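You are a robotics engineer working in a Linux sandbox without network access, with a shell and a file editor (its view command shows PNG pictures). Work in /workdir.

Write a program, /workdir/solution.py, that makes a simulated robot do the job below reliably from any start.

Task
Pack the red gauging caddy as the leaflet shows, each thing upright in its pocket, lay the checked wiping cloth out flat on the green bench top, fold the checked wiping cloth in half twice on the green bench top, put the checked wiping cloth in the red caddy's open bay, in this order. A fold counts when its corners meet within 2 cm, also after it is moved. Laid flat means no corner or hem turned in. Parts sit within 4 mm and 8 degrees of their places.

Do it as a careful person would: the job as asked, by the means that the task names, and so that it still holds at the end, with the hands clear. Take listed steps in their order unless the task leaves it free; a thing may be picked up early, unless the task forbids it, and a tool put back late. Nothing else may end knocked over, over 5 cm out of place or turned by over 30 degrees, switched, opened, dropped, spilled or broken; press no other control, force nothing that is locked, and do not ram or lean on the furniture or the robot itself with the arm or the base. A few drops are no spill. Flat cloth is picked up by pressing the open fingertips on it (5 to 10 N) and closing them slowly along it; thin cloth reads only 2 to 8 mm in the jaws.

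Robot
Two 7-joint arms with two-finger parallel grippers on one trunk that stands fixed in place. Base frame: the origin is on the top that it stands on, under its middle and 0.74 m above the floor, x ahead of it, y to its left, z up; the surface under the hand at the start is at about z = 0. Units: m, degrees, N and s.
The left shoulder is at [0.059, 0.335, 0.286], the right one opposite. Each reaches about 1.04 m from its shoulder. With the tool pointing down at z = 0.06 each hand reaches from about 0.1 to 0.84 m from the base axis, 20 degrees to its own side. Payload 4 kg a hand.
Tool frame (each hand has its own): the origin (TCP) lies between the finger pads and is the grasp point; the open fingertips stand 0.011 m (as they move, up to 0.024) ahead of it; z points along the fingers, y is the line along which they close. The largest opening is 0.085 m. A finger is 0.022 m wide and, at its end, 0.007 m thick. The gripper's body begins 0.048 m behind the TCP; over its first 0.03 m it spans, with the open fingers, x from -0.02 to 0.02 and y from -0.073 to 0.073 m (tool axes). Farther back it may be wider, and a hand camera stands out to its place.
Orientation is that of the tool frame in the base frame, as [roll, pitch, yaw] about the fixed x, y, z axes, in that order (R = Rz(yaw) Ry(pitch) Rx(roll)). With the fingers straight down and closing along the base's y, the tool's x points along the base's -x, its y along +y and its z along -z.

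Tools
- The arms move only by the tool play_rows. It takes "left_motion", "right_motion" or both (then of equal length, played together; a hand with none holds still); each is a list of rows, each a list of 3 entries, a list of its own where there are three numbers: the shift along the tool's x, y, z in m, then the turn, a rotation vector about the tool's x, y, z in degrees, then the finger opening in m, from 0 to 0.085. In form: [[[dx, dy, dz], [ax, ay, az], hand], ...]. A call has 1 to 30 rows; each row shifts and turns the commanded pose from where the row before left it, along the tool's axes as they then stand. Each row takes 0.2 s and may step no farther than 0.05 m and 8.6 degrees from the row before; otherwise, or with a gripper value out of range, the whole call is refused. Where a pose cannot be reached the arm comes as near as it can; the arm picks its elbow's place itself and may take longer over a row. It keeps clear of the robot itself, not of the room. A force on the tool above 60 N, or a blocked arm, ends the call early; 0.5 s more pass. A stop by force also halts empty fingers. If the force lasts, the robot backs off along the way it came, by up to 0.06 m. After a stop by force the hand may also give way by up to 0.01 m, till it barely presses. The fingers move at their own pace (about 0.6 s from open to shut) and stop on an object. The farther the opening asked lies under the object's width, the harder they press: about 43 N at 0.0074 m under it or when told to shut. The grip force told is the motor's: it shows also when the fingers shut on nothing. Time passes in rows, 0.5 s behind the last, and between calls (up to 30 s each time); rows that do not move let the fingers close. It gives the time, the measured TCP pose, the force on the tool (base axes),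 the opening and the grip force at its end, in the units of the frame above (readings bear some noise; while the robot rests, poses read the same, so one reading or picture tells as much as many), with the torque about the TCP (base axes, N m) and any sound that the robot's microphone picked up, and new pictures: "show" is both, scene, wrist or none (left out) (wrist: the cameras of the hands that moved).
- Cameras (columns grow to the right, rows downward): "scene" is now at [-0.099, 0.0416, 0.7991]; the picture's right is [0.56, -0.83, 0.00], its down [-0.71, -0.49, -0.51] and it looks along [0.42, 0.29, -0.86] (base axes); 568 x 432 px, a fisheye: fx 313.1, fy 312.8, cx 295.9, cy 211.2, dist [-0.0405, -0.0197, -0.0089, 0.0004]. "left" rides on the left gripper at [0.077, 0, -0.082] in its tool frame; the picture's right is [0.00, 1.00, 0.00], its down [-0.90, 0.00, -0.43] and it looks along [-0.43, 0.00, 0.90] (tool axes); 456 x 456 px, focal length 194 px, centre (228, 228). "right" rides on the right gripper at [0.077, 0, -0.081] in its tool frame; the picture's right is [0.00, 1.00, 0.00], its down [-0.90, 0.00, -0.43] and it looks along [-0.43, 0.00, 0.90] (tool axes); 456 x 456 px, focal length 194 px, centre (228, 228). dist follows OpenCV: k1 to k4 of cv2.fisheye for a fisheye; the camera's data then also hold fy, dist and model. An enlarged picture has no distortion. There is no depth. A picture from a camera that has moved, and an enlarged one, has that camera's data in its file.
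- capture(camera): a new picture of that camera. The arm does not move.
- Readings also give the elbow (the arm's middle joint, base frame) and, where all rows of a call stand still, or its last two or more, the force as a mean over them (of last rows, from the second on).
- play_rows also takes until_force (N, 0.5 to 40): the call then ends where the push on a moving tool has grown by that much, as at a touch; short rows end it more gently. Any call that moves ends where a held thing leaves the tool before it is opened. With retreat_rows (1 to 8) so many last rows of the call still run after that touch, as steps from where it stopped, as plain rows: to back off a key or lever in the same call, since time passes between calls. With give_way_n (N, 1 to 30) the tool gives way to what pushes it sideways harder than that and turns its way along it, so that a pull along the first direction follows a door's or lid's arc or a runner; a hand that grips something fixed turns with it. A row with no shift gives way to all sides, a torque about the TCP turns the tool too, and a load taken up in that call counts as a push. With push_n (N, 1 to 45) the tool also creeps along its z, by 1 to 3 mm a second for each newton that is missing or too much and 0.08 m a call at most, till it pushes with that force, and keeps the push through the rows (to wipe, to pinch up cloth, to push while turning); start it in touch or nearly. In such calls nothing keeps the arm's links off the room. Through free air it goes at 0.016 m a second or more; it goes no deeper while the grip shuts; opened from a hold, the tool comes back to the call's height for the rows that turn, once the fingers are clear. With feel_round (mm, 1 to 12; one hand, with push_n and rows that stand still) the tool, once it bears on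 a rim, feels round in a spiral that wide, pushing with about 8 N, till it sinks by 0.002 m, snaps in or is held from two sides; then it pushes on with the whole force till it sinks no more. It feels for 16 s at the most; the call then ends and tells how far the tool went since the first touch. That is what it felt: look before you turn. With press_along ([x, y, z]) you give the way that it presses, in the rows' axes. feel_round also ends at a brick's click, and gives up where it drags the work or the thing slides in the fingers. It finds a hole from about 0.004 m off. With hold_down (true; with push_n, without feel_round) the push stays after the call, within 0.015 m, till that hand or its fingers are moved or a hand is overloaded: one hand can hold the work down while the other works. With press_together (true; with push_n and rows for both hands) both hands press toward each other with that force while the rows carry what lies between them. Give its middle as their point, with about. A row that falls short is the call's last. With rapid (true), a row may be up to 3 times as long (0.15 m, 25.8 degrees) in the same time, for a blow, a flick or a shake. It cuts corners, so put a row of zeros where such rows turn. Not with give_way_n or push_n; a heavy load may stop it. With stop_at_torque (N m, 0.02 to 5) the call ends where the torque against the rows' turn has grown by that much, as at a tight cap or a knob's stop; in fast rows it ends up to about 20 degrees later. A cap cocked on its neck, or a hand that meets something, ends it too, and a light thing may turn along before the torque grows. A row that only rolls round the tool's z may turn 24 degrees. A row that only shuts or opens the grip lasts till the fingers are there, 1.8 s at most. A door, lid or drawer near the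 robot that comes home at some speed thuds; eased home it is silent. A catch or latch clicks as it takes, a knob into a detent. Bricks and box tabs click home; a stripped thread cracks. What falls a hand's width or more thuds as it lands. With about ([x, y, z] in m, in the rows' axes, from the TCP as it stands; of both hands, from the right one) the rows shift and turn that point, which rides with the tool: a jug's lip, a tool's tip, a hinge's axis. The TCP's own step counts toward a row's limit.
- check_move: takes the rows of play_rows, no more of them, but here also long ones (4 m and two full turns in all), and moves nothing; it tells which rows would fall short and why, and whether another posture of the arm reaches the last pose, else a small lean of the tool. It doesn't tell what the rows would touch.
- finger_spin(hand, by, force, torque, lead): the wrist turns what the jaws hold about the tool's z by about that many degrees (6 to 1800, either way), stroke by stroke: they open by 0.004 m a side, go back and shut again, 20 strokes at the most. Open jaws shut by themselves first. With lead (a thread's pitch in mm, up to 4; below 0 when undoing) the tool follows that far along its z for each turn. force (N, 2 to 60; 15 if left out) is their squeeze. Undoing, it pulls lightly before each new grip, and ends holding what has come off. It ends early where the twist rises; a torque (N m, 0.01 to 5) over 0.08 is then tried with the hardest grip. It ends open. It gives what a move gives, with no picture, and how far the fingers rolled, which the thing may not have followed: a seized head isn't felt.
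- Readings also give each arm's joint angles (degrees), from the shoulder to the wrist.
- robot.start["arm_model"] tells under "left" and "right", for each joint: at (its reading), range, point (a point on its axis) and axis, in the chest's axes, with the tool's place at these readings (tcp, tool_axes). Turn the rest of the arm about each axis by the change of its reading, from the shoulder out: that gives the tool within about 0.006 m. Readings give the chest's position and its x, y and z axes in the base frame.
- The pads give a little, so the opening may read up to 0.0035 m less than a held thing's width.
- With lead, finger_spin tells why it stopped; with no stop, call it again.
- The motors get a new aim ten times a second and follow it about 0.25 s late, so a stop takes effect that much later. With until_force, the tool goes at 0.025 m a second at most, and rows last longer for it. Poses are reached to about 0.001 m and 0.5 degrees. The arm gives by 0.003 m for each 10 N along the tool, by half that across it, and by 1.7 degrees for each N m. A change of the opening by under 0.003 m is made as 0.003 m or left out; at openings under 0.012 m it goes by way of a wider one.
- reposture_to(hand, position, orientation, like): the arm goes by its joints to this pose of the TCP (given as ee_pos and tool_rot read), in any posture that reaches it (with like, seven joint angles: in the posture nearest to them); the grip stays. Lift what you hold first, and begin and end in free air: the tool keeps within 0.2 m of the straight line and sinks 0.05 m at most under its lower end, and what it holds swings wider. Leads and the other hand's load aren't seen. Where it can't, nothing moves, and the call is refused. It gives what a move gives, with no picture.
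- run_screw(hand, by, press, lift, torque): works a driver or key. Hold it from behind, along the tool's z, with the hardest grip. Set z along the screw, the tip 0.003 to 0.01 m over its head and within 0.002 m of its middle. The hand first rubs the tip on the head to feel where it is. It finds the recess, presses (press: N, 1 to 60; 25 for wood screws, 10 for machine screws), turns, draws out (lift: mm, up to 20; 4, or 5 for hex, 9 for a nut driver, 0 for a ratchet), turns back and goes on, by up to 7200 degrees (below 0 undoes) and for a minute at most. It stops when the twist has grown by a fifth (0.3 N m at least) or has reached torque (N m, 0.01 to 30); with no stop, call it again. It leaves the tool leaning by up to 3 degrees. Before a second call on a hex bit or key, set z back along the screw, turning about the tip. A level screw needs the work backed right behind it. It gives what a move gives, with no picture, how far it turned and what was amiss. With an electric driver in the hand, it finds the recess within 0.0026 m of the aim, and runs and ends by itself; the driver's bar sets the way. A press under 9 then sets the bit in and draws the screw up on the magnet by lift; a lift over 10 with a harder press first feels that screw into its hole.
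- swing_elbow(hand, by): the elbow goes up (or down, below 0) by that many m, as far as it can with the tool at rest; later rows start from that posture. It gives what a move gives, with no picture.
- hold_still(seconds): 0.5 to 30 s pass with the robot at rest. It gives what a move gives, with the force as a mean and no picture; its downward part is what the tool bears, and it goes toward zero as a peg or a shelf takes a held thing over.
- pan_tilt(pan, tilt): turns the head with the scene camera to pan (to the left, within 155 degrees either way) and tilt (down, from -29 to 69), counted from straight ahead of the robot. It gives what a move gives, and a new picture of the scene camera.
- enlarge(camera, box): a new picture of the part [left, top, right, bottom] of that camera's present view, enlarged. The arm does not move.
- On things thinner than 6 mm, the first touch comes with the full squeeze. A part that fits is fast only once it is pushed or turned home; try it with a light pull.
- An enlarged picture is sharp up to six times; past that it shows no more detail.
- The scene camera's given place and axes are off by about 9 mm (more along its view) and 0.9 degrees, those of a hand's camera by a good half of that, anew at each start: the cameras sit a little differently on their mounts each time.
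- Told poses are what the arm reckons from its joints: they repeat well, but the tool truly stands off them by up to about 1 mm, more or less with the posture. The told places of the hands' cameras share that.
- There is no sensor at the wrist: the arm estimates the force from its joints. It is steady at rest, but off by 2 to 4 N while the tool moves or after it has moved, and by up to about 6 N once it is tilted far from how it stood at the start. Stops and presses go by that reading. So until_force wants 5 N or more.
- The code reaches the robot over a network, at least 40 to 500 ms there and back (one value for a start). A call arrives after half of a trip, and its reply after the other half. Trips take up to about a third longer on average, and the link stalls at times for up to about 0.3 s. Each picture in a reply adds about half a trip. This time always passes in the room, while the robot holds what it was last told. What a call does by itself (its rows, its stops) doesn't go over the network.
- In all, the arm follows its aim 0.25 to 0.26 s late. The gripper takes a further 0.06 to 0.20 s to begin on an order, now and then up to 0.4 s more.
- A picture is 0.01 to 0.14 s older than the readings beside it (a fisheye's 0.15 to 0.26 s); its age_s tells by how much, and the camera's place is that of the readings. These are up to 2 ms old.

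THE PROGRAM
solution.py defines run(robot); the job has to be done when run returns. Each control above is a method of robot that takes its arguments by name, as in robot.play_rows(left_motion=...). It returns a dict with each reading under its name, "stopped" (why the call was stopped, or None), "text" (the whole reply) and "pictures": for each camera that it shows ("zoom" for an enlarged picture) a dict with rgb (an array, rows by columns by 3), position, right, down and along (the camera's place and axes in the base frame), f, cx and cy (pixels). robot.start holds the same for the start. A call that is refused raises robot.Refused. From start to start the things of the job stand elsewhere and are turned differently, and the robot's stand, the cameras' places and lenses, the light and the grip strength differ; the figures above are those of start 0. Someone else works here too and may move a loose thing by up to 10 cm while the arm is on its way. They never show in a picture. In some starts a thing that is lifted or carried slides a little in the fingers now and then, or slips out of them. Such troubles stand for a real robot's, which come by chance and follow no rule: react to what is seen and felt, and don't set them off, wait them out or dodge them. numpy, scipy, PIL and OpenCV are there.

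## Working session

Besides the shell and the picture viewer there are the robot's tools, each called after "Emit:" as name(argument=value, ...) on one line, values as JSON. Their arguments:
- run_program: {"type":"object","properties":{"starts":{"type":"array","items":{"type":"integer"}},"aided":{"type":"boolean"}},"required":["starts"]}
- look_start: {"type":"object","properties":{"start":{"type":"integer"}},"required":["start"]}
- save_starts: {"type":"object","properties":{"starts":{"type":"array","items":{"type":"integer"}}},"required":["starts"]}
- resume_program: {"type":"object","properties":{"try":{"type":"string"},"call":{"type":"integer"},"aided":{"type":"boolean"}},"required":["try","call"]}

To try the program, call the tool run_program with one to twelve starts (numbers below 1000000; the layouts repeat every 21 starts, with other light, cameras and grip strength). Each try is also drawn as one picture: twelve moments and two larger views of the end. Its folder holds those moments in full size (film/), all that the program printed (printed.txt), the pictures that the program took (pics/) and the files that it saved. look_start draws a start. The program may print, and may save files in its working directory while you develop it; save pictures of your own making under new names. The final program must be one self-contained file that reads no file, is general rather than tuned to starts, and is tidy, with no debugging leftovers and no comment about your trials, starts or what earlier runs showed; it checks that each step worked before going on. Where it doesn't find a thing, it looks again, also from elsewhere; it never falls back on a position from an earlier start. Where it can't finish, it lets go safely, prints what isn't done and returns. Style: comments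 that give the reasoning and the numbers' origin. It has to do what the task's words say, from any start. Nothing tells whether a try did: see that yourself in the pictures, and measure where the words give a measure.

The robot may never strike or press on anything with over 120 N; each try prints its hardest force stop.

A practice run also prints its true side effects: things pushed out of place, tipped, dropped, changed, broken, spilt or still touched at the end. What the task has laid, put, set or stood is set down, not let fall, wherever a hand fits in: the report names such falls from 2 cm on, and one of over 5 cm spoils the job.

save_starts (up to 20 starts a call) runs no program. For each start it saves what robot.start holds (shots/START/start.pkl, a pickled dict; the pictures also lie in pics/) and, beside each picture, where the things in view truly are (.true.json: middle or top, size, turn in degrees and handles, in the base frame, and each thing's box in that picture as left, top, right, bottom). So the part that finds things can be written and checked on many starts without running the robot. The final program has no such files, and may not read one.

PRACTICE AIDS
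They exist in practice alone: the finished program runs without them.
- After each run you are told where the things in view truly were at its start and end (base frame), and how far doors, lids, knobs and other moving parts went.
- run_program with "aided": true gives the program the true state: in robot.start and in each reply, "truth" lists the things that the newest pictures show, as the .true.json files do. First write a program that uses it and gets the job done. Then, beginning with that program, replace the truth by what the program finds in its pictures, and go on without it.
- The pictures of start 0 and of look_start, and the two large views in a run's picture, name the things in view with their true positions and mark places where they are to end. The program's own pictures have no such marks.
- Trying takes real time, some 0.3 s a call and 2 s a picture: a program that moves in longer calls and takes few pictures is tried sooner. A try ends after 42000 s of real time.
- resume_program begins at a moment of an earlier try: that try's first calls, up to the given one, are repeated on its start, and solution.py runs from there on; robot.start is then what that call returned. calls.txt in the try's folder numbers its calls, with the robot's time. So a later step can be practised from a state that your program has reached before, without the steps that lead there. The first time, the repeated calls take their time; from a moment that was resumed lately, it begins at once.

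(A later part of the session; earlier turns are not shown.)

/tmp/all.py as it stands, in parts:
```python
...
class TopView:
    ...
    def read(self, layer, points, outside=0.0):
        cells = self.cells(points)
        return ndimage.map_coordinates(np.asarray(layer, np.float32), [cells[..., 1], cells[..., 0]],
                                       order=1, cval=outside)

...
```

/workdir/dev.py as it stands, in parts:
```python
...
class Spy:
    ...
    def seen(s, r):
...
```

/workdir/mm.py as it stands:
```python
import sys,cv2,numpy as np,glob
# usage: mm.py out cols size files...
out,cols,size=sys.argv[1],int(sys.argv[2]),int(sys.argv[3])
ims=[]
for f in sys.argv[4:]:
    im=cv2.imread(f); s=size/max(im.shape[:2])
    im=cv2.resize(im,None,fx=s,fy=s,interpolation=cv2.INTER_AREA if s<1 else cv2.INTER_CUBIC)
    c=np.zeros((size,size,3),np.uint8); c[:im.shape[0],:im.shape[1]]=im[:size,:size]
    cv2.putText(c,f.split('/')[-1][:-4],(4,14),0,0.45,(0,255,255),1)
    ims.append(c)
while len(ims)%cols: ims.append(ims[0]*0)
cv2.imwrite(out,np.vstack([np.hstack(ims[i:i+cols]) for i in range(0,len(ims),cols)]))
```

```bash
cd /workdir; wc lib*.py e15.py e17.py; cat mk.py; cat e17.py; cat e15.py
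```

```text
  131   403  7391 lib0.py
  109   358  7157 lib1.py
   78   242  5700 lib2.py
   77   262  5902 lib3.py
   44   148  2727 lib4.py
   63   202  4881 lib5.py
  153   553 11687 lib6.py
   59   198  4490 e15.py
   68   230  5755 e17.py
  782  2596 55690 total
# mk.py exp.py -> solution.py = lib0..5 + exp
import sys
open('solution.py','w').write(''.join(open(f'lib{i}.py').read() for i in range(7))+open(sys.argv[1]).read())
def land(b,h,p,R,w):
    p=flat(p); b.go(h,[(at_tip(p+Z*0.04,R,w),R,w),(at_tip(p+Z*0.009,R,w),R,w)])
    b.go(h,[(at_tip(p-Z*0.006,R,w),R,w)],until_force=5.0); return b.pose(h)[0][2]-at_tip(p,R,w)[2]
def mountain1(b,w,shift):
    C=corners(b.last); m,th=square(C); e=dirn(th); d=np.cross(Z,e)
    far=flat(C[0]+C[3])/2; near=flat(C[1]+C[2])/2; near=near-d*np.clip(np.linalg.norm(flat(C[0]-C[3]))-np.linalg.norm(flat(C[1]-C[2])),0,0.006)/2
    log('  mids',mm([(far-m)@e,(far-m)@d,(near-m)@e,(near-m)@d]),'hems %.0f %.0f'%(np.linalg.norm(flat(C[0]-C[3]))*1000,np.linalg.norm(flat(C[1]-C[2]))*1000))
    th=az(far-near); e=dirn(th); d=np.cross(Z,e)
    pl,pr=far-e*0.014-d*shift,near+e*0.016-d*shift; span=np.linalg.norm(pl-pr)-0.002
    def hands(p,th,z,lean):
        e=dirn(th); RL,RR=ori(th+180,-e*18),ori(th+180,-e*lean); return (at_tip(p+e*span+Z*z,RL),RL),(at_tip(p+Z*z,RR),RR)
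    lean=next(a for a in range(38,60) if wdist('right',*hands(pr,th,0,a)[1])<0.703)
    (_,RL),(_,RR)=hands(pr,th,0,lean); log('  M1 pr',mm(pr@BM.T),'lean',lean); need(lean<49,'reach')
    zl=land(b,'left',pl,RL,w)
    b.go('right',[(at_tip(pr-d*0.05-e*0.04+Z*0.16,RR),RR,w),(at_tip(pr-e*0.01+Z*0.08,RR),RR,w)]); zr=land(b,'right',pr,RR,w)
    log('  landed %.1f %.1f'%(zl*1000,zr*1000),mm((b.pose('left')[0]-at_tip(pl,RL,w))@BM.T),mm((b.pose('right')[0]-at_tip(pr,RR,w))@BM.T),b.last['left_ft_force'],b.last['right_ft_force'])
    rows=[[[0,0,0],[0,0,0],float(x)] for x in [w,w]+list(np.arange(w-0.009,0.011,-0.009))+[0,0]]
    r=b.last=b.r.play_rows(left_motion=rows,right_motion=rows); b.g={'left':0,'right':0}
    log('  nips %.1f %.1f'%(r['left_grip_width']*1000,r['right_grip_width']*1000),r['left_ft_force'],r['right_ft_force'],r['stopped'])
    b.r.enlarge(camera='left',box=[168,200,288,320]); b.r.enlarge(camera='right',box=[168,200,288,320])
    need(min(r['left_grip_width'],r['right_grip_width'])>0.0013,'pinch')
    p1=uv(0.64,0.066); th1=55; d1=dirn(th1+90)
    def both(path,g=0.0,**k):
        W=[hands(pr+(p1-pr)*f+d1*s,th+(th1-th)*f,z,lean+(42-lean)*f) for s,z,f in path]; go2(b,[(*x[0],g) for x in W],[(*x[1],g) for x in W],**k)
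    both([(-0.01,0.04,0),(-0.06,0.11,.5),(-0.11,0.155,1),(-0.135,0.155,1)]); absl(b,'hang')
    both([(-0.13,0.14,1),(-0.09,0.12,1),(-0.04,0.08,1),(0.01,0.035,1),(0.03,0.008,1)],step=0.012); offs(b,'M0',[(2,1),(3,0)],-d1)
    both([(0.03,0.008,1)]*4+[(0.03,0.06,1)],0.04); offs(b,'M1',[(2,1),(3,0)],-d1)
    RR=b.pose('right')[1]; b.go('right',[(at_tip(p1-d1*0.02-e*0.05+Z*0.17,RR),RR,0)]); b.go('right',[(uv(0.30,-0.08,0.22),b.Rspy,0)]); b.cam=b.r.capture(camera='right')['pictures']['right']
    C=corners(b.last); need(np.linalg.norm(C[0]-C[3])<0.05 and np.linalg.norm(C[1]-C[2])<0.05,'fold 1')
def tipat2(p,psi,lean): R=ori(psi,lean); return (p-R[:,2]*0.024,R,0)
def stow9(b,e,d,off,diag,over=0.032):
    C=corners(b.last); need(np.linalg.norm(C[:,None]-C[None],axis=2).max()<0.07,'fold 2'); m=flat(C.mean(0))+d*0.080-e*0.078
    turn=wrap(az(V)-az(-d)); a=turn+np.clip(turn,-3,3); u0=0.71
    M=uv(u0,EDGE+over-0.08); slide2(b,m,e,[(uv(u0,0.15),a),(M,a)],z0=0.05); spread(b,'slid'); absl(b,'slid'); top(b,'over')
    uc=corners(b.last).mean(0)@U; ug=uc-0.079+off
    t=uv(ug,EDGE+0.005,0.004); psi=faces(b,t,-V,12,w=0.065,pics=False); spread(b,'held')
    b.go('left',[tipat2(flat(t)-V*x+Z*z,psi,V*(90-min(p,90))) for x,z,p in RISE[2]+[(0.115,0.16,90),(0.10,0.22,90)]],step=0.015); spread(b,'hang')
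    ue=0.455+off
    b.go('left',[tipat2(uv(0.60,0.29,0.225),psi,Z*0),tipat2(uv(ue+diag,0.32,0.22),psi,Z*0),tipat2(uv(ue+diag,0.31,0.185),psi,Z*0)],step=0.025); spread(b,'over'); spy(b,uv(ue-0.04,.29,.10),80)
    P=[(uv(ue+diag*f,v),z) for v,z,f in[(.25,.165,.9),(.19,.125,.6),(.13,.07,.3),(.08,.016,0)]]; W=[tipat2(p+Z*z,psi,near_lean(p,z+0.024)) for p,z in P]
    b.go('left',W[:2],step=0.015); spread(b,'wall'); spy(b,uv(ue-0.04,.22,.07),80); b.go('left',W[2:],step=0.012); spread(b,'down'); spy(b,uv(ue-0.04,.15,.03),110)
    p,R=b.pose('left'); q=p+Z*0.003+V*0.016; b.go('left',[(p+V*0.007,R,0.018),(q,R,0.036),(q,R,0.036),(q,R,0.036),(q+Z*0.03,R,0.036),(q+Z*0.08,R,0.036)],step=0.012)
    spread(b,'BAY'); absl(b,'BAY'); log('outline',[mm(np.array(c)@BM.T) for c in cloth(b.last)['corners']])
    top(b,'bay',uv(0.50,0.146),0.22)
def pre(b,kind,h,w,shift):
    watch(b); b.Rspy=b.pose('right')[1]; top(b,'start')
    C=corners(b.last); m,th=square(C,(1,3)); err=45+20-th
    slide2(b,m,flat(C[3]-C[1]),[(uv(0.79,0.095),err+np.clip(err*0.4,-6,6))]); top(b,'slid')
    flapA(b,0.65,0.03,0.006)
    for i in range(3):
        C=corners(b.last); m,th=square(C,(1,3))
        if sq(m,th)[0]@V>EDGE+0.015: slide2(b,m-V*0.04,U,[(uv(0.79,0.09)-V*0.04,0)]); top(b,'back')
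        err=plough(b,0,kind if i==0 else 1,h if i==0 else 0.0055); top(b,'stroked')
        if err<0.025 and corners(b.last)[0,2]<0.02: break
    tow(b,1,0.025); top(b,'towed')
    place(b,uv(0.645,0.072)); need(cloth(b.last)['lies_open']>0.9,'not flat'); top(b,'flat')
    R=ori(235,-dirn(55)*40); b.last=b.r.reposture_to(hand='right',position=uv(0.45,0.02,0.22).tolist(),orientation=Rot.from_matrix(R).as_euler('xyz',degrees=True).tolist(),like=[65,40,25,85,-30,35,13]); log('POST',b.last['right_joint angles'])
    mountain1(b,w,shift)
def run(robot):
    global L
    L=0.316
    b=Bot(robot); v=ticket(12,'e17'); w=[0.040,0.045][v%2]; shift=[-0.002,0.002,0.0][(v//2)%3]; off=[0.035,0.048][v//6]; diag=[0,-0.035,-0.035,0][v%4]; a=[0.05,0.06][(v//3)%2]
    log('VAR w',w,'shift',shift,'a',a,'off',off,'diag',diag)
    try:
        pre(b,0,0.008,w,shift); top(b,'strip')
        turn_strip(b,uv(0.735,EDGE+0.034-0.158),135); top(b,'edge')
        e,d=fold2(b,1,a,15,aim=-0.002,side=0.003); top(b,'f2'); stow9(b,e,d,off,diag)
    except Abort: pass
def mountain1(b,w,shift):
    C=corners(b.last); m,th=square(C); e=dirn(th); d=np.cross(Z,e); m=m-d*shift
    pl,pr=m+e*(L/2-0.014),m-e*(L/2-0.016); span=L-0.032
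    def hands(p,th,z,lean):
        e=dirn(th); RL,RR=ori(th+180,-e*18),ori(th+180,-e*lean); return (at_tip(p+e*span+Z*z,RL),RL),(at_tip(p+Z*z,RR),RR)
    lean=next(a for a in range(38,60) if wdist('right',*hands(pr,th,0,a)[1])<0.703)
    (_,RL),(_,RR)=hands(pr,th,0,lean); log('  M1 pr',mm(pr@BM.T),'lean',lean); need(lean<49,'reach')
    need(nip(b,'left',pl,RL,w)>0.0012,'left pinch')
    b.go('right',[(at_tip(pr-d*0.05-e*0.04+Z*0.16,RR),RR,w),(at_tip(pr-e*0.01+Z*0.08,RR),RR,w)]); need(nip(b,'right',pr,RR,w)>0.0012,'right pinch')
    p1=uv(0.64,0.066); th1=55; d1=dirn(th1+90)
    def both(path,g=0.0,**k):
        W=[hands(pr+(p1-pr)*f+d1*s,th+(th1-th)*f,z,lean+(42-lean)*f) for s,z,f in path]; go2(b,[(*x[0],g) for x in W],[(*x[1],g) for x in W],**k)
    both([(-0.01,0.04,0),(-0.06,0.11,.5),(-0.11,0.155,1),(-0.135,0.155,1)]); absl(b,'hang')
    both([(-0.13,0.14,1),(-0.09,0.12,1),(-0.04,0.08,1),(0.01,0.035,1),(0.03,0.008,1)],step=0.012); offs(b,'M0',[(2,1),(3,0)],-d1)
    both([(0.03,0.008,1)]*4+[(0.03,0.06,1)],0.04); offs(b,'M1',[(2,1),(3,0)],-d1)
    RR=b.pose('right')[1]; b.go('right',[(at_tip(p1-d1*0.02-e*0.05+Z*0.17,RR),RR,0)]); b.go('right',[(uv(0.30,-0.08,0.22),b.Rspy,0)]); b.cam=b.r.capture(camera='right')['pictures']['right']
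    C=corners(b.last); need(np.linalg.norm(C[0]-C[3])<0.05 and np.linalg.norm(C[1]-C[2])<0.05,'fold 1')
def stow6(b,e,d,over,path):
    C=corners(b.last); need(np.linalg.norm(C[:,None]-C[None],axis=2).max()<0.07,'fold 2'); m=flat(C.mean(0))+d*0.080-e*0.077
    a=wrap(az(V)-az(-e)); u0=0.735
    M=uv(u0,EDGE+over-0.077); slide2(b,m,d,[(M,a)],z0=0.05); spread(b,'slid'); absl(b,'slid'); top(b,'over')
    log('outline',[mm(np.array(c)@BM.T) for c in cloth(b.last)['corners']])
    t=uv(u0,EDGE+0.005,0.004); psi=faces(b,t,-V,15,w=0.068); spread(b,'held')
    def at(p,psi,lean): R=ori(psi,lean); return (p-R[:,2]*0.024,R,0)
    b.go('left',[at(flat(t)-V*x+Z*z,psi,V*(90-min(p,90))) for x,z,p in RISE[2]+[(0.125,0.15,90),(0.135,0.18,90)]],step=0.015); spread(b,'hang'); spy(b,uv(u0,.15,.11),50)
    u1=[0.70,0.68,0.80][path]; b.go('left',[at(uv(u1,0.146,0.18),315,Z*0)],step=0.025); spread(b,'turned'); absl(b,'turned'); spy(b,uv(u1,.15,.11),50)
    P=[[(.66,.165),(.58,.145),(.50,.10),(.44,.06),(.385,.016)],
       [(.60,.165),(.53,.14),(.47,.095),(.42,.052),(.385,.016)],
       [(.795,.14),(.74,.115),(.66,.085),(.58,.075),(.50,.072),(.44,.055),(.385,.016)]][path]
    W=[at(uv(u,0.146,z),315,near_lean(uv(u,0.146),z+0.024)) for u,z in P]
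    b.go('left',W[:-2],step=0.015); spread(b,'wall'); spy(b,uv(0.54,0.146,0.06),70)
    b.go('left',W[-2:],step=0.012); spread(b,'down'); log('F',b.last['left_ft_force'])
    p,R=b.pose('left'); q=p+Z*0.004+U*0.006; b.go('left',[(p,R,0.02),(q,R,0.036),(q,R,0.036),(q,R,0.036),(q-R[:,2]*0.03,R,0.036),(q-R[:,2]*0.08,R,0.036)],step=0.012)
    spread(b,'BAY'); absl(b,'BAY'); log('outline',[mm(np.array(c)@BM.T) for c in cloth(b.last)['corners']])
    top(b,'bay',uv(0.50,0.146),0.22)
def pre(b,kind,h):
    watch(b); b.Rspy=b.pose('right')[1]; top(b,'start')
    C=corners(b.last); m,th=square(C,(1,3)); err=45+20-th
    slide2(b,m,flat(C[3]-C[1]),[(uv(0.79,0.095),err+np.clip(err*0.4,-6,6))]); top(b,'slid')
    flapA(b,0.65,0.03,0.006)
    for i in range(3):
        C=corners(b.last); m,th=square(C,(1,3))
        if sq(m,th)[0]@V>EDGE+0.015: slide2(b,m-V*0.04,U,[(uv(0.79,0.09)-V*0.04,0)]); top(b,'back')
        err=plough(b,0,kind if i==0 else 1,h if i==0 else 0.0055); top(b,'stroked')
        if err<0.025 and corners(b.last)[0,2]<0.02: break
    tow(b,1,0.025); top(b,'towed')
    place(b,uv(0.645,0.072)); need(cloth(b.last)['lies_open']>0.9,'not flat'); top(b,'flat')
    R=ori(235,-dirn(55)*40); b.last=b.r.reposture_to(hand='right',position=uv(0.45,0.02,0.22).tolist(),orientation=Rot.from_matrix(R).as_euler('xyz',degrees=True).tolist(),like=[65,40,25,85,-30,35,13]); log('POST',b.last['right_joint angles'])
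    mountain1(b,0.038,0.0035)
def run(robot):
    global L
    L=0.316
    b=Bot(robot); v=ticket(12,'e15'); over=[0.02,0.028][v%2]; path=(v//2)%3
    log('VAR over',over,'path',path)
    try:
        pre(b,0,0.008); top(b,'strip')
        turn_strip(b,uv(0.735,EDGE+0.034-0.158),135); top(b,'edge')
        e,d=fold2(b,1,0.06,15,side=0.003); top(b,'f2'); stow6(b,e,d,over,path)
    except Abort: top(b,'abort')
```

```bash
cd /workdir; cat > /tmp/used.py <<'E'
import ast,re
src=''.join(open(f'lib{i}.py').read() for i in range(7)); T=ast.parse(src); D={}
for n in T.body:
    if isinstance(n,(ast.FunctionDef,ast.ClassDef)): D[n.name]=ast.get_source_segment(src,n)
    elif isinstance(n,ast.Assign):
        for t in ast.walk(n.targets[0]):
            if isinstance(t,ast.Name): D[t.id]=ast.get_source_segment(src,n)
todo=set(re.findall(r'\w+',open('e17.py').read()))|{'nip'}; seen=[]
while todo:
    k=todo.pop()
    if k in D and k not in seen: seen.append(k); todo|=set(re.findall(r'\w+',D[k]))
skip={'Bot','watch','spy','log','mm','absl','offs','spread','ticket','need','Abort','ori','go2','dirn','az','wrap','flat','uv','wdist','cloth','corners'}
for k in D:
    if k in seen and k not in skip: print(D[k])
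E
python /tmp/used.py
```

```text
LOG=open('log.txt','w')
Z=np.array([0,0,1.])
BM=np.array([[1,1,0],[-1,1,0],[0,0,2**.5]])/2**.5
U,V=BM[0],BM[1]
U,V=BM[0],BM[1]
BASE={'left':np.array([0.06,0.33,0]),'right':np.array([0.06,-0.33,0])}
def unit(v): v=np.array(v,float); return v/np.linalg.norm(v)
def Rm(rpy): return Rot.from_euler('xyz',rpy,degrees=True).as_matrix()
def tip(w): return .024-.057*(.995-np.sqrt(1-(-.1+w/.114)**2))
def split(R):
    up=-R[:,2]; ax=np.cross(Z,up); s=np.linalg.norm(ax); ang=np.degrees(np.arctan2(s,up[2]))
    lean=flat(up)/max(s,1e-9)*ang
    R0=Rot.from_rotvec(-np.cross(Z,lean),degrees=True).as_matrix()@R
    return az(-R0[:,0]),lean
def rel(h,p,psi): return (psi-az(p-BASE[h]))%360
def head(p,d,near=180,h='left'):
    """heading with the closing line along d; near: wished heading relative to the azimuth"""
    c=[az(d)-90,az(d)+90]
    return min(c,key=lambda a:abs(rel(h,p,a)-near))
def say(b,tag):
    t=cloth(b.last); C=np.array(t['own_corners'])@BM.T
    log('%-7s t=%.0f real=%.0f w=%.1f'%(tag,b.last['t'],time.time()-b.t0,b.last['left_grip_width']*1000),' '.join('%d,%d,%d'%tuple(c) for c in np.round(C*1000)),t['lies_open'],t['top_z'])
def shot(b,box=(128,170,328,370)): b.r.enlarge(camera='left',box=list(box))
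def pinch(b,p,R,w=0.03,n=6,st=0.004,z0=0.06,pics=False):
    p=flat(p); ax=R[:,2]
    b.go('left',[(p-ax*(z0+0.02),R,w),(p-ax*(tip(w)+0.007),R,w)])
    b.go('left',[(p-ax*(tip(w)-0.006),R,w)],until_force=5.0)
    z=b.pose('left')[0][2]
    if pics: shot(b)
    ws=list(np.arange(w-st,0.011,-st))+[0]
    r=b.last=b.r.play_rows(left_motion=[[[0,0,0],[0,0,0],w]]*3+[[[0,0,0],[0,0,0],float(x)] for x in ws],push_n=n)
    b.g['left']=0
    if pics: shot(b)
    log('  pinch w %.3f n %d st %.3f touch %.4f end z %.4f F %.1f -> %.1f mm'%(w,n,st,z-tip(w),r['left_ee_pos'][2],r['left_ft_force'][2],r['left_grip_width']*1000),r['stopped'] or '')
    return r['left_grip_width']>0.001
def over(b,c=(0.56,0.62)):
    p=np.array([c[0],c[1],0.27])
    b.go('left',[(p,ori(-45),0.085)])
    b.r.enlarge(camera='left',box=[78,0,378,300]); say(b,'look'); return corners(b.last)
def flap(b,k):
    C=corners(b.last); m=flat(C[1]+C[3])/2; h=flat(C[3]-C[1])/2; n=np.array([-h[1],h[0],0])
    goal={0:m+n,2:m-n}[k]
    d=unit(flat(goal-C[k])); bis=unit(m-goal); bi=bis-2*(bis@d)*d
    return flat(C[k]),bi,goal,bis,d
L=0.312
def rotz(v,a): return Rot.from_euler('z',a,degrees=True).apply(v)
def square(C,use=(0,1,2,3)):
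    """centre and heading of the best square; corner k lies at heading th+45+90k"""
    P=np.array([flat(C[k]) for k in use]); Q=np.array([dirn(45+90*k)*L/2**.5 for k in use])
    p,q=P-P.mean(0),Q-Q.mean(0); th=np.degrees(np.arctan2(np.cross(q,p)[:,2].sum(),(q*p).sum()))
    return P.mean(0)-rotz(Q.mean(0),th),th
def sq(m,th): return np.array([m+dirn(th+45+90*k)*L/2**.5 for k in range(4)])
def touch(b,p,R,w,z0=0.03):
    p=flat(p)
    b.go('left',[(p+Z*(z0+0.03),R,w),(p+Z*(tip(w)+0.008),R,w)])
    b.go('left',[(p+Z*(tip(w)-0.006),R,w)],until_force=5.0)
    return b.pose('left')[0][2]-tip(w)
def grab(b,p,n,w,turn=0,force=6):
    psi=head(p,n,180-turn/2); R=ori(psi); z=touch(b,p,R,w)
    ws=list(np.arange(w-0.009,0.011,-0.009))+[0]
    r=b.last=b.r.play_rows(left_motion=[[[0,0,0],[0,0,0],w]]*2+[[[0,0,0],[0,0,0],float(x)] for x in ws],push_n=force); b.g['left']=0
    log('  grab w %.0f touch %.1f -> %.1f mm'%(w*1000,z*1000,r['left_grip_width']*1000),r['stopped'] or '')
    return psi,r['left_grip_width']
def swing(b,p,q,h,psi,turn,lean=np.zeros(3),zend=0.008,n=10,step=0.02,first=1):
    way=[]
    for i in range(first,n+1):
        a=np.pi*i/n; s=(1-np.cos(a))/2; R=ori(psi+turn*i/n,lean*i/n)
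        way.append((flat(p+(q-p)*s)+Z*(h*np.sin(a)**0.8+zend*s+0.002*(1-s))-R[:,2]*0.024,R,None))
    b.go('left',way,step=step)
def release(b,kind,out):
    p,R=b.pose('left')
    way={0:[(p,R,0.04),(p+Z*0.05,R,0.04)],
         1:[(p,R,0.022),(p,R,0.022),(p+out*0.05+Z*0.01,R,0.022),(p+out*0.06+Z*0.05,R,0.022)],
         2:[(p,R,0.03),(p,R,0.03),(p+out*0.06,R,0.03),(p+out*0.06+Z*0.05,R,0.03)],
         3:[(p,R,0.07),(p,R,0.07),(p+Z*0.05,R,0.07)]}[kind]
    b.go('left',way,step=0.015)
def hems(C,k,T):
    """hem directions of flap corner k: mirror images of the flat ones"""
    d=unit(flat(T[k]-C[k])); es=[unit(T[(k+j)%4]-T[k]) for j in(1,-1)]
    es.sort(key=lambda e:abs(e@d)); return [e-2*(e@d)*d for e in es],es,d
def open_flap(b,k,hf,over_,od):
    for a,c2,w in[(12,14,32),(12,12,30),(14,16,36),(10,16,32)]:
        C=corners(b.last); T=sq(*square(C,(1,3))); (e,n),(e1,n1),d=hems(C,k,T)
        p=flat(C[k])+e*a/1000+n*c2/1000; turn=wrap(az(e1)-az(e))
        psi,g=grab(b,p,n,w/1000,turn); C1=corners(b.last)
        b.go('left',[(p+Z*0.07+d*0.012,ori(psi),0)],step=0.02); C2=corners(b.last); spy(b,p+Z*0.02,25)
        mv=np.linalg.norm(C2[3]-C1[3]); ok=C2[k,2]>0.02 and mv<0.008 and g<0.006
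        log('TRY',k,(a,c2,w),'z %.0f mv %.0f turn %.0f'%(C2[k,2]*1000,mv*1000,turn),ok)
        if ok:
            o=unit(unit(-n1)*(1-od)-e1*od); q=T[k]+e1*a/1000+n1*(c2+w/2)/1000+o*over_
            swing(b,p,q,hf*np.linalg.norm(T[k]-p)/2,psi,turn,zend=0.008,first=3); say(b,'end'); spy(b,uv(.77,.1),60)
            release(b,0,-n1); say(b,'let go'); iron(b,q+n1*0.04,-n1)
            C=corners(b.last); log('FLAP',k,'err',mm((C[k]-T[k])@BM.T),'open',cloth(b.last)['lies_open']); top(b,'flap%d'%k); return
        b.go('left',[(p+Z*0.03,None,0),(p+Z*0.03,None,0.04),(p+Z*0.06,None,0.04)],step=0.02)
def fold2(b,k,a,twist,h=0.92,p1=120,aim=-0.005,side=0.006):
    C,e,d=strip(b); e=-e; fix=[1,2]
    far=flat(C[fix].mean(0))+d*a; t=far+e*(EDGE+0.005-far@V)/(e@V)+Z*0.002
    g=L-np.linalg.norm(flat(t-far)); log('  held length %.0f'%(g*1000)); absl(b,'strip')
    psi=faces(b,t,e,15); absl(b,'held')
    C=corners(b.last); q=flat(C[fix].mean(0))+d*(a-side)-e*(g-aim); r=np.linalg.norm(flat(q-t))/2; n=unit(flat(q-t))
    sg=np.sign(np.cross(d,e)[2])
    def at(x,z,p):
        f=np.clip(min(x/0.03,(2*r-x)/0.08),0,1); R=ori(psi,e*(p-90)); R=Rot.from_rotvec(-R[:,2]*sg*twist*f,degrees=True).as_matrix()@R
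        return (flat(t)+n*x+Z*z-R[:,2]*0.024,R,0)
    P=RISE[k]; b.go('left',[at(*x) for x in P]+[at(r,h*r+0.004,P[-1][2])],step=0.015); spy(b,t+e*0.12+Z*0.06,50); absl(b,'apex')
    W=[at(r+r*np.sin(x),h*r*np.cos(x)+0.004+0.014*np.sin(x),P[-1][2]+(p1-P[-1][2])*x/1.571) for x in np.radians([15,30,45,60,75,90])]
    b.go('left',W[:4],step=0.015); spy(b,q-e*0.04+Z*0.03,40); b.go('left',W[4:],step=0.015); spread(b,'end')
    draw(b); spread(b,'F2'); absl(b,'F2'); spy(b,q-e*0.05,40)
    return e,d
DAT=open('data.jsonl','w')
def top(b,tag,c=None,z=0.27):
    c=flat(np.array(cloth(b.last)['centre'])) if c is None else c
    psi=az(c-BASE['left'])+180; p=c+dirn(psi)*0.035+Z*z
    b.go('left',[(b.pose('left')[0]*[1,1,0]+Z*0.12,None,None),(p,ori(psi),0.085)])
    r=b.r.enlarge(camera='left',box=[78,0,378,300]); pic=r['pictures']['zoom']
    import cv2; name='top_%03d_%s.png'%(b.last['t'],tag); cv2.imwrite(name,pic['rgb'][:,:,::-1])
    print(json.dumps(dict(file=name,cloth=cloth(b.last),cam={k:np.array(x).tolist() for k,x in pic.items() if k!='rgb'})),file=DAT,flush=True)
def iron(b,p,d,w1=0.07,n=5):
    """p: where the trailing pad pins"""
    w0=0.012; R=ori(head(p,d,rel('left',p,split(b.pose('left')[1])[0]))); z=touch(b,p+d*w0/2,R,w0)
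    way=[(flat(p)+d*w/2+Z*(z+tip(w)),R,float(w)) for w in np.linspace(w0,w1,9)[1:]]
    b.go('left',way+way[-1:],push_n=n); b.go('left',[(way[-1][0]+Z*0.04,R,w1)]); say(b,'ironed')
def near_lean(t,z):
    r=flat(t-BASE['left']); n=np.linalg.norm(r)
    for a in range(0,40):
        if np.hypot(n+0.31*np.sin(np.radians(a)),z+0.31*np.cos(np.radians(a))-0.286)>0.258 and n+0.31*np.sin(np.radians(a))>0.17: break
    return r/n*a
def at_tip(t,R,w=0.0):
    """TCP that puts the lowest edge of the fingertips at height t[2]"""
    return t-R[:,2]*tip(w)+Z*0.011*abs(R[2,0])
def nip(b,h,p,R,w,force=6,z0=0.04,end=0.0):
    p=flat(p); b.go(h,[(at_tip(p+Z*z0,R,w),R,w),(at_tip(p+Z*0.009,R,w),R,w)])
    b.go(h,[(at_tip(p-Z*0.006,R,w),R,w)],until_force=5.0); q=b.pose(h)[0]; z=q[2]-at_tip(p,R,w)[2]
    ws=list(np.arange(w-0.009,max(0.011,end+0.003),-0.009))+[end]
    r=b.last=b.r.play_rows(**{h+'_motion':[[[0,0,0],[0,0,0],w]]*2+[[[0,0,0],[0,0,0],float(x)] for x in ws]},push_n=force,press_along=(R.T@-Z).tolist()); b.g[h]=end
    log('  nip',h,'w %.0f touch %.1f -> %.1f'%(w*1000,z*1000,r[h+'_grip_width']*1000),r['stopped'] or '')
    return r[h+'_grip_width']
def flapA(b,hf,over_,slack):
    k=2
    for a,c2,w in[(12,14,32),(12,12,30),(14,16,36),(10,16,32)]:
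        C=corners(b.last); T=sq(*square(C,(1,3))); (e,n),(e1,n1),d=hems(C,k,T)
        p=flat(C[k])+e*a/1000+n*c2/1000; turn=wrap(az(e1)-az(e))
        psi,g=grab(b,p,n,w/1000,turn); C1=corners(b.last)
        b.go('left',[(p+Z*0.06+d*0.012+e*0.005,ori(psi),0)],step=0.02); C2=corners(b.last)
        mv=np.linalg.norm(C2[3]-C1[3]); ok=C2[k,2]>0.015 and mv<0.008 and g<0.0045
        log('TRY',k,(a,c2,w),'g %.1f z %.0f mv %.0f'%(g*1000,C2[k,2]*1000,mv*1000),ok)
        if ok:
            q=T[k]+e1*(a/1000+slack)+n1*(c2+w/2)/1000-n1*over_
            swing(b,p,q,hf*np.linalg.norm(T[k]-p)/2,psi,turn,zend=0.008,first=2); release(b,0,-n1); iron(b,q+n1*0.04,-n1)
            C=corners(b.last); log('FLAP',k,'err',mm((C[k]-T[k])@BM.T),'open',cloth(b.last)['lies_open']); top(b,'flap2'); break
        b.go('left',[(p+Z*0.03,None,0),(p+Z*0.03,None,0.04),(p+Z*0.06,None,0.04)],step=0.02)
    for s in(0.05,0.15,0.25):
        if cloth(b.last)['lies_open']>0.85: return
        C=corners(b.last); e=unit(flat(C[2]-C[1])); o=np.cross(e,Z); iron(b,flat(C[1])+e*s-o*0.028,o,0.08); log('PLOUGH',s,cloth(b.last)['lies_open']); top(b,'plough')
def place(b,P):
    for i in range(5):
        C=corners(b.last); m,th=square(C); log('FLAT m',mm(m@BM.T),'th %.0f'%(th-45),'short',mm([L/2**.5-np.linalg.norm(flat(C[k])-m) for k in range(4)]),'z',mm(C[:,2]),cloth(b.last)['lies_open'],cloth(b.last)['top_z'])
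        err=np.clip(th,45+3,45+20)-th; off=P-(m-dirn(th+err)*0.142)
        if i==4 or abs(off@U)<0.008 and abs(off@V)<0.014 and 43<th<70: return
        d=unit(off); o=d*0.07
        slide2(b,m+o,np.cross(Z,d),[(m+off+rotz(o,err),err*1.6)])
def mountain1(b,w):
    C=corners(b.last); m,th=square(C); e=dirn(th); d=np.cross(Z,e)
    pl,pr=m+e*(L/2-0.014),m-e*(L/2-0.016); span=L-0.032
    def hands(p,th,z,lean):
        e=dirn(th); RL,RR=ori(th+180,-e*18),ori(th+180,-e*lean); return (at_tip(p+e*span+Z*z,RL),RL),(at_tip(p+Z*z,RR),RR)
    lean=next(a for a in range(38,60) if wdist('right',*hands(pr,th,0,a)[1])<0.703)
    (_,RL),(_,RR)=hands(pr,th,0,lean); log('  M1 pr',mm(pr@BM.T),'lean',lean); need(lean<49,'reach')
    need(nip(b,'left',pl,RL,w)>0.0012,'left pinch')
    b.go('right',[(at_tip(pr-d*0.05-e*0.04+Z*0.16,RR),RR,w),(at_tip(pr-e*0.01+Z*0.08,RR),RR,w)]); need(nip(b,'right',pr,RR,w)>0.0012,'right pinch')
    p1=uv(0.64,0.066); th1=55; d1=dirn(th1+90)
    def both(path,g=0.0,**k):
        W=[hands(pr+(p1-pr)*f+d1*s,th+(th1-th)*f,z,lean+(42-lean)*f) for s,z,f in path]; go2(b,[(*x[0],g) for x in W],[(*x[1],g) for x in W],**k)
    both([(-0.01,0.04,0),(-0.06,0.11,.5),(-0.11,0.155,1),(-0.135,0.155,1)]); absl(b,'hang')
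    both([(-0.13,0.14,1),(-0.09,0.12,1),(-0.04,0.08,1),(0.01,0.035,1),(0.03,0.008,1)],step=0.012)
    both([(0.03,0.008,1),(0.03,0.008,1),(0.03,0.06,1)],0.03); offs(b,'M1',[(2,1),(3,0)],-d1)
    RR=b.pose('right')[1]; b.go('right',[(at_tip(p1-d1*0.02-e*0.05+Z*0.17,RR),RR,0)]); b.go('right',[(uv(0.30,-0.08,0.22),b.Rspy,0)]); b.cam=b.r.capture(camera='right')['pictures']['right']
    C=corners(b.last); need(np.linalg.norm(C[0]-C[3])<0.05 and np.linalg.norm(C[1]-C[2])<0.05,'fold 1')
def strip(b):
    C=corners(b.last); e=unit(flat(C[0]+C[3]-C[1]-C[2])); return C,e,np.cross(Z,e)
EDGE=0.28
SH={'left':BASE['left']+Z*0.286,'right':BASE['right']+Z*0.286}
def pre(b,kind,h,towing):
    watch(b); b.Rspy=b.pose('right')[1]; top(b,'start')
    C=corners(b.last); m,th=square(C,(1,3)); err=45+20-th
    slide2(b,m,flat(C[3]-C[1]),[(uv(0.80,0.095),err+np.clip(err*0.4,-6,6))]); log('TURNED %.0f -> %.0f'%(th-45,square(corners(b.last),(1,3))[1]-45)); top(b,'slid')
    flapA(b,0.65,0.03,0.006)
    for i in range(2):
        if plough(b,0,kind,h)<0.025: break
    else: open_flap(b,0,0.8,0.01,0.5)
    top(b,'open')
    if towing or cloth(b.last)['lies_open']<0.95: tow(b,1,0.025)
    place(b,uv(0.645,0.072)); need(cloth(b.last)['lies_open']>0.9,'not flat')
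    mountain1(b,0.038)
def slide2(b,p,d,legs,w=0.085,F=7,z0=0.03):
    psi=head(p,d,180-legs[-1][1]/2); touch(b,p,ori(psi),w,z0); z=b.pose('left')[0][2]
    b.go('left',[(flat(q)+Z*z,ori(psi+a),w) for q,a in legs],step=0.010,turn=5,push_n=F)
    p,R=b.pose('left'); b.go('left',[(p+Z*0.055,R,w)])
def turn_strip(b,M,TH):
    for i in range(4):
        C,e,d=strip(b); m=flat(C.mean(0))+d*0.08; err=wrap(TH-az(e)); fix=[0,3] if TH<0 else [1,2]
        if i: m=flat(C[fix].mean(0))+d*0.08+e*L/2*(-1 if TH<0 else 1)
        log('STRIP off',mm((m-M)@BM.T),'err %.0f'%err,'len %.0f'%(np.linalg.norm(C[0]+C[3]-C[1]-C[2])*500)); offs(b,'  ',[(2,1),(3,0)],-d)
        if abs(err)<5 and abs((m-M)@V)<0.004 and abs((m-M)@U)<0.02: return
        need(i<3,'strip not placed')
        if i==0: a=err+np.clip(err,-3,3); slide2(b,m,e,[(M-V*0.05+U*0.025,a),(M,a)])
        else: slide2(b,m,e,[(M,err+np.clip(err*0.5,-4,4))])
        spy(b,M,60)
def faces(b,t,e,down=10,w=0.06,pics=True):
    R=ori(head(t,e,180),-e*(90-down)); c=t-R[:,2]*0.024; s=c-e*0.035; need(wdist('left',s,R)<0.715,'face reach')
    p=b.pose('left')[0]
    b.go('left',[(flat(p)*0.3+flat(s)*0.7+Z*0.10,R,w),(s+Z*0.05,R,w),(s,R,w),(s-Z*0.004,R,w)]); b.go('left',[(c-Z*0.004,R,w)],step=0.02)
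    if pics: spy(b,t,25)
    b.go('left',[(c-Z*0.002,R,0.04),(c,R,0.02)]+[(c,R,0)]*4)
    log('  faces %.1f'%(b.last['left_grip_width']*1000),'F',b.last['left_ft_force']); need(0.001<b.last['left_grip_width']<0.015,'faces')
    return split(R)[0]
RISE=[[(.004,.018,40),(.016,.035,70),(.038,.052,95),(.07,.078,105),(.10,.103,108)],
      [(.005,.016,45),(.020,.030,85),(.045,.045,115),(.08,.072,122),(.108,.10,120)],
      [(.002,.018,45),(.010,.038,80),(.028,.060,100),(.055,.087,105),(.09,.112,108)]]
def draw(b,w=0.038,back=0.045):
    p,R=b.pose('left'); b.go('left',[(p,R,w),(p,R,w),(p,R,w),(p-R[:,2]*back,R,w),(p-R[:,2]*back+Z*0.04,R,w)],step=0.015)
def plough(b,k,kind,h):
    C=corners(b.last); T=sq(*square(C,(1,3))); (e,n),(e1,n1),d=hems(C,k,T); D=np.linalg.norm(flat(T[k]-C[k])); bi=unit(e+n)
    p=[flat(C[k])+bi*0.02+d*max(0,D/2-0.065),flat(C[k])-d*0.015,flat(C[k])+bi*0.012][kind]; q=T[k]+d*0.012
    w=0.0; R=ori(head(p,d,180)); z=h+tip(w)+0.0
    b.go('left',[(p+Z*0.07,R,w),(p+Z*z,R,w)]); b.go('left',[((p+q)/2+Z*z,R,w)],step=0.015); spy(b,(p+q)/2,35)
    b.go('left',[(q+Z*z,R,w),(q+Z*0.07,R,w)],step=0.015); spy(b,(p+q)/2,45)
    C1=corners(b.last); T=sq(*square(C1,(1,3))); err=np.linalg.norm(flat(C1[k]-T[k]))
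    log('STROKE',kind,h,'D %.0f -> err %.0f z %.0f open %.2f moved %.0f'%(D*1000,err*1000,C1[k,2]*1000,cloth(b.last)['lies_open'],np.linalg.norm(C1[3]-C[3])*1000)); return err
def tow(b,k,by):
    C=corners(b.last); m,th=square(C); o=unit(flat(C[k])-m); p=flat(C[k])-o*0.05
    slide2(b,p,np.cross(Z,o),[(p+o*by,0)],w=0.04); C=corners(b.last); log('TOW',k,'d13 %.0f d02 %.0f'%(np.linalg.norm(C[1]-C[3])*1000,np.linalg.norm(C[0]-C[2])*1000),cloth(b.last)['lies_open'])
```

```bash
cd /workdir; ls runs/025_start45/ | tr '\n' ' '; ls -d runs/02[1-5]_* | wc -l; python mm.py /tmp/a.png 4 400 runs/025_start45/top_*.png
```

```text
calls.txt data.jsonl film.png log.txt printed.txt solution.py top_014_start.png top_025_slid.png top_050_flap2.png top_063_stroked.png top_074_towed.png top_084_flat.png top_139_strip.png top_153_edge.png top_180_f2.png top_195_over.png top_228_bay.png 60
```

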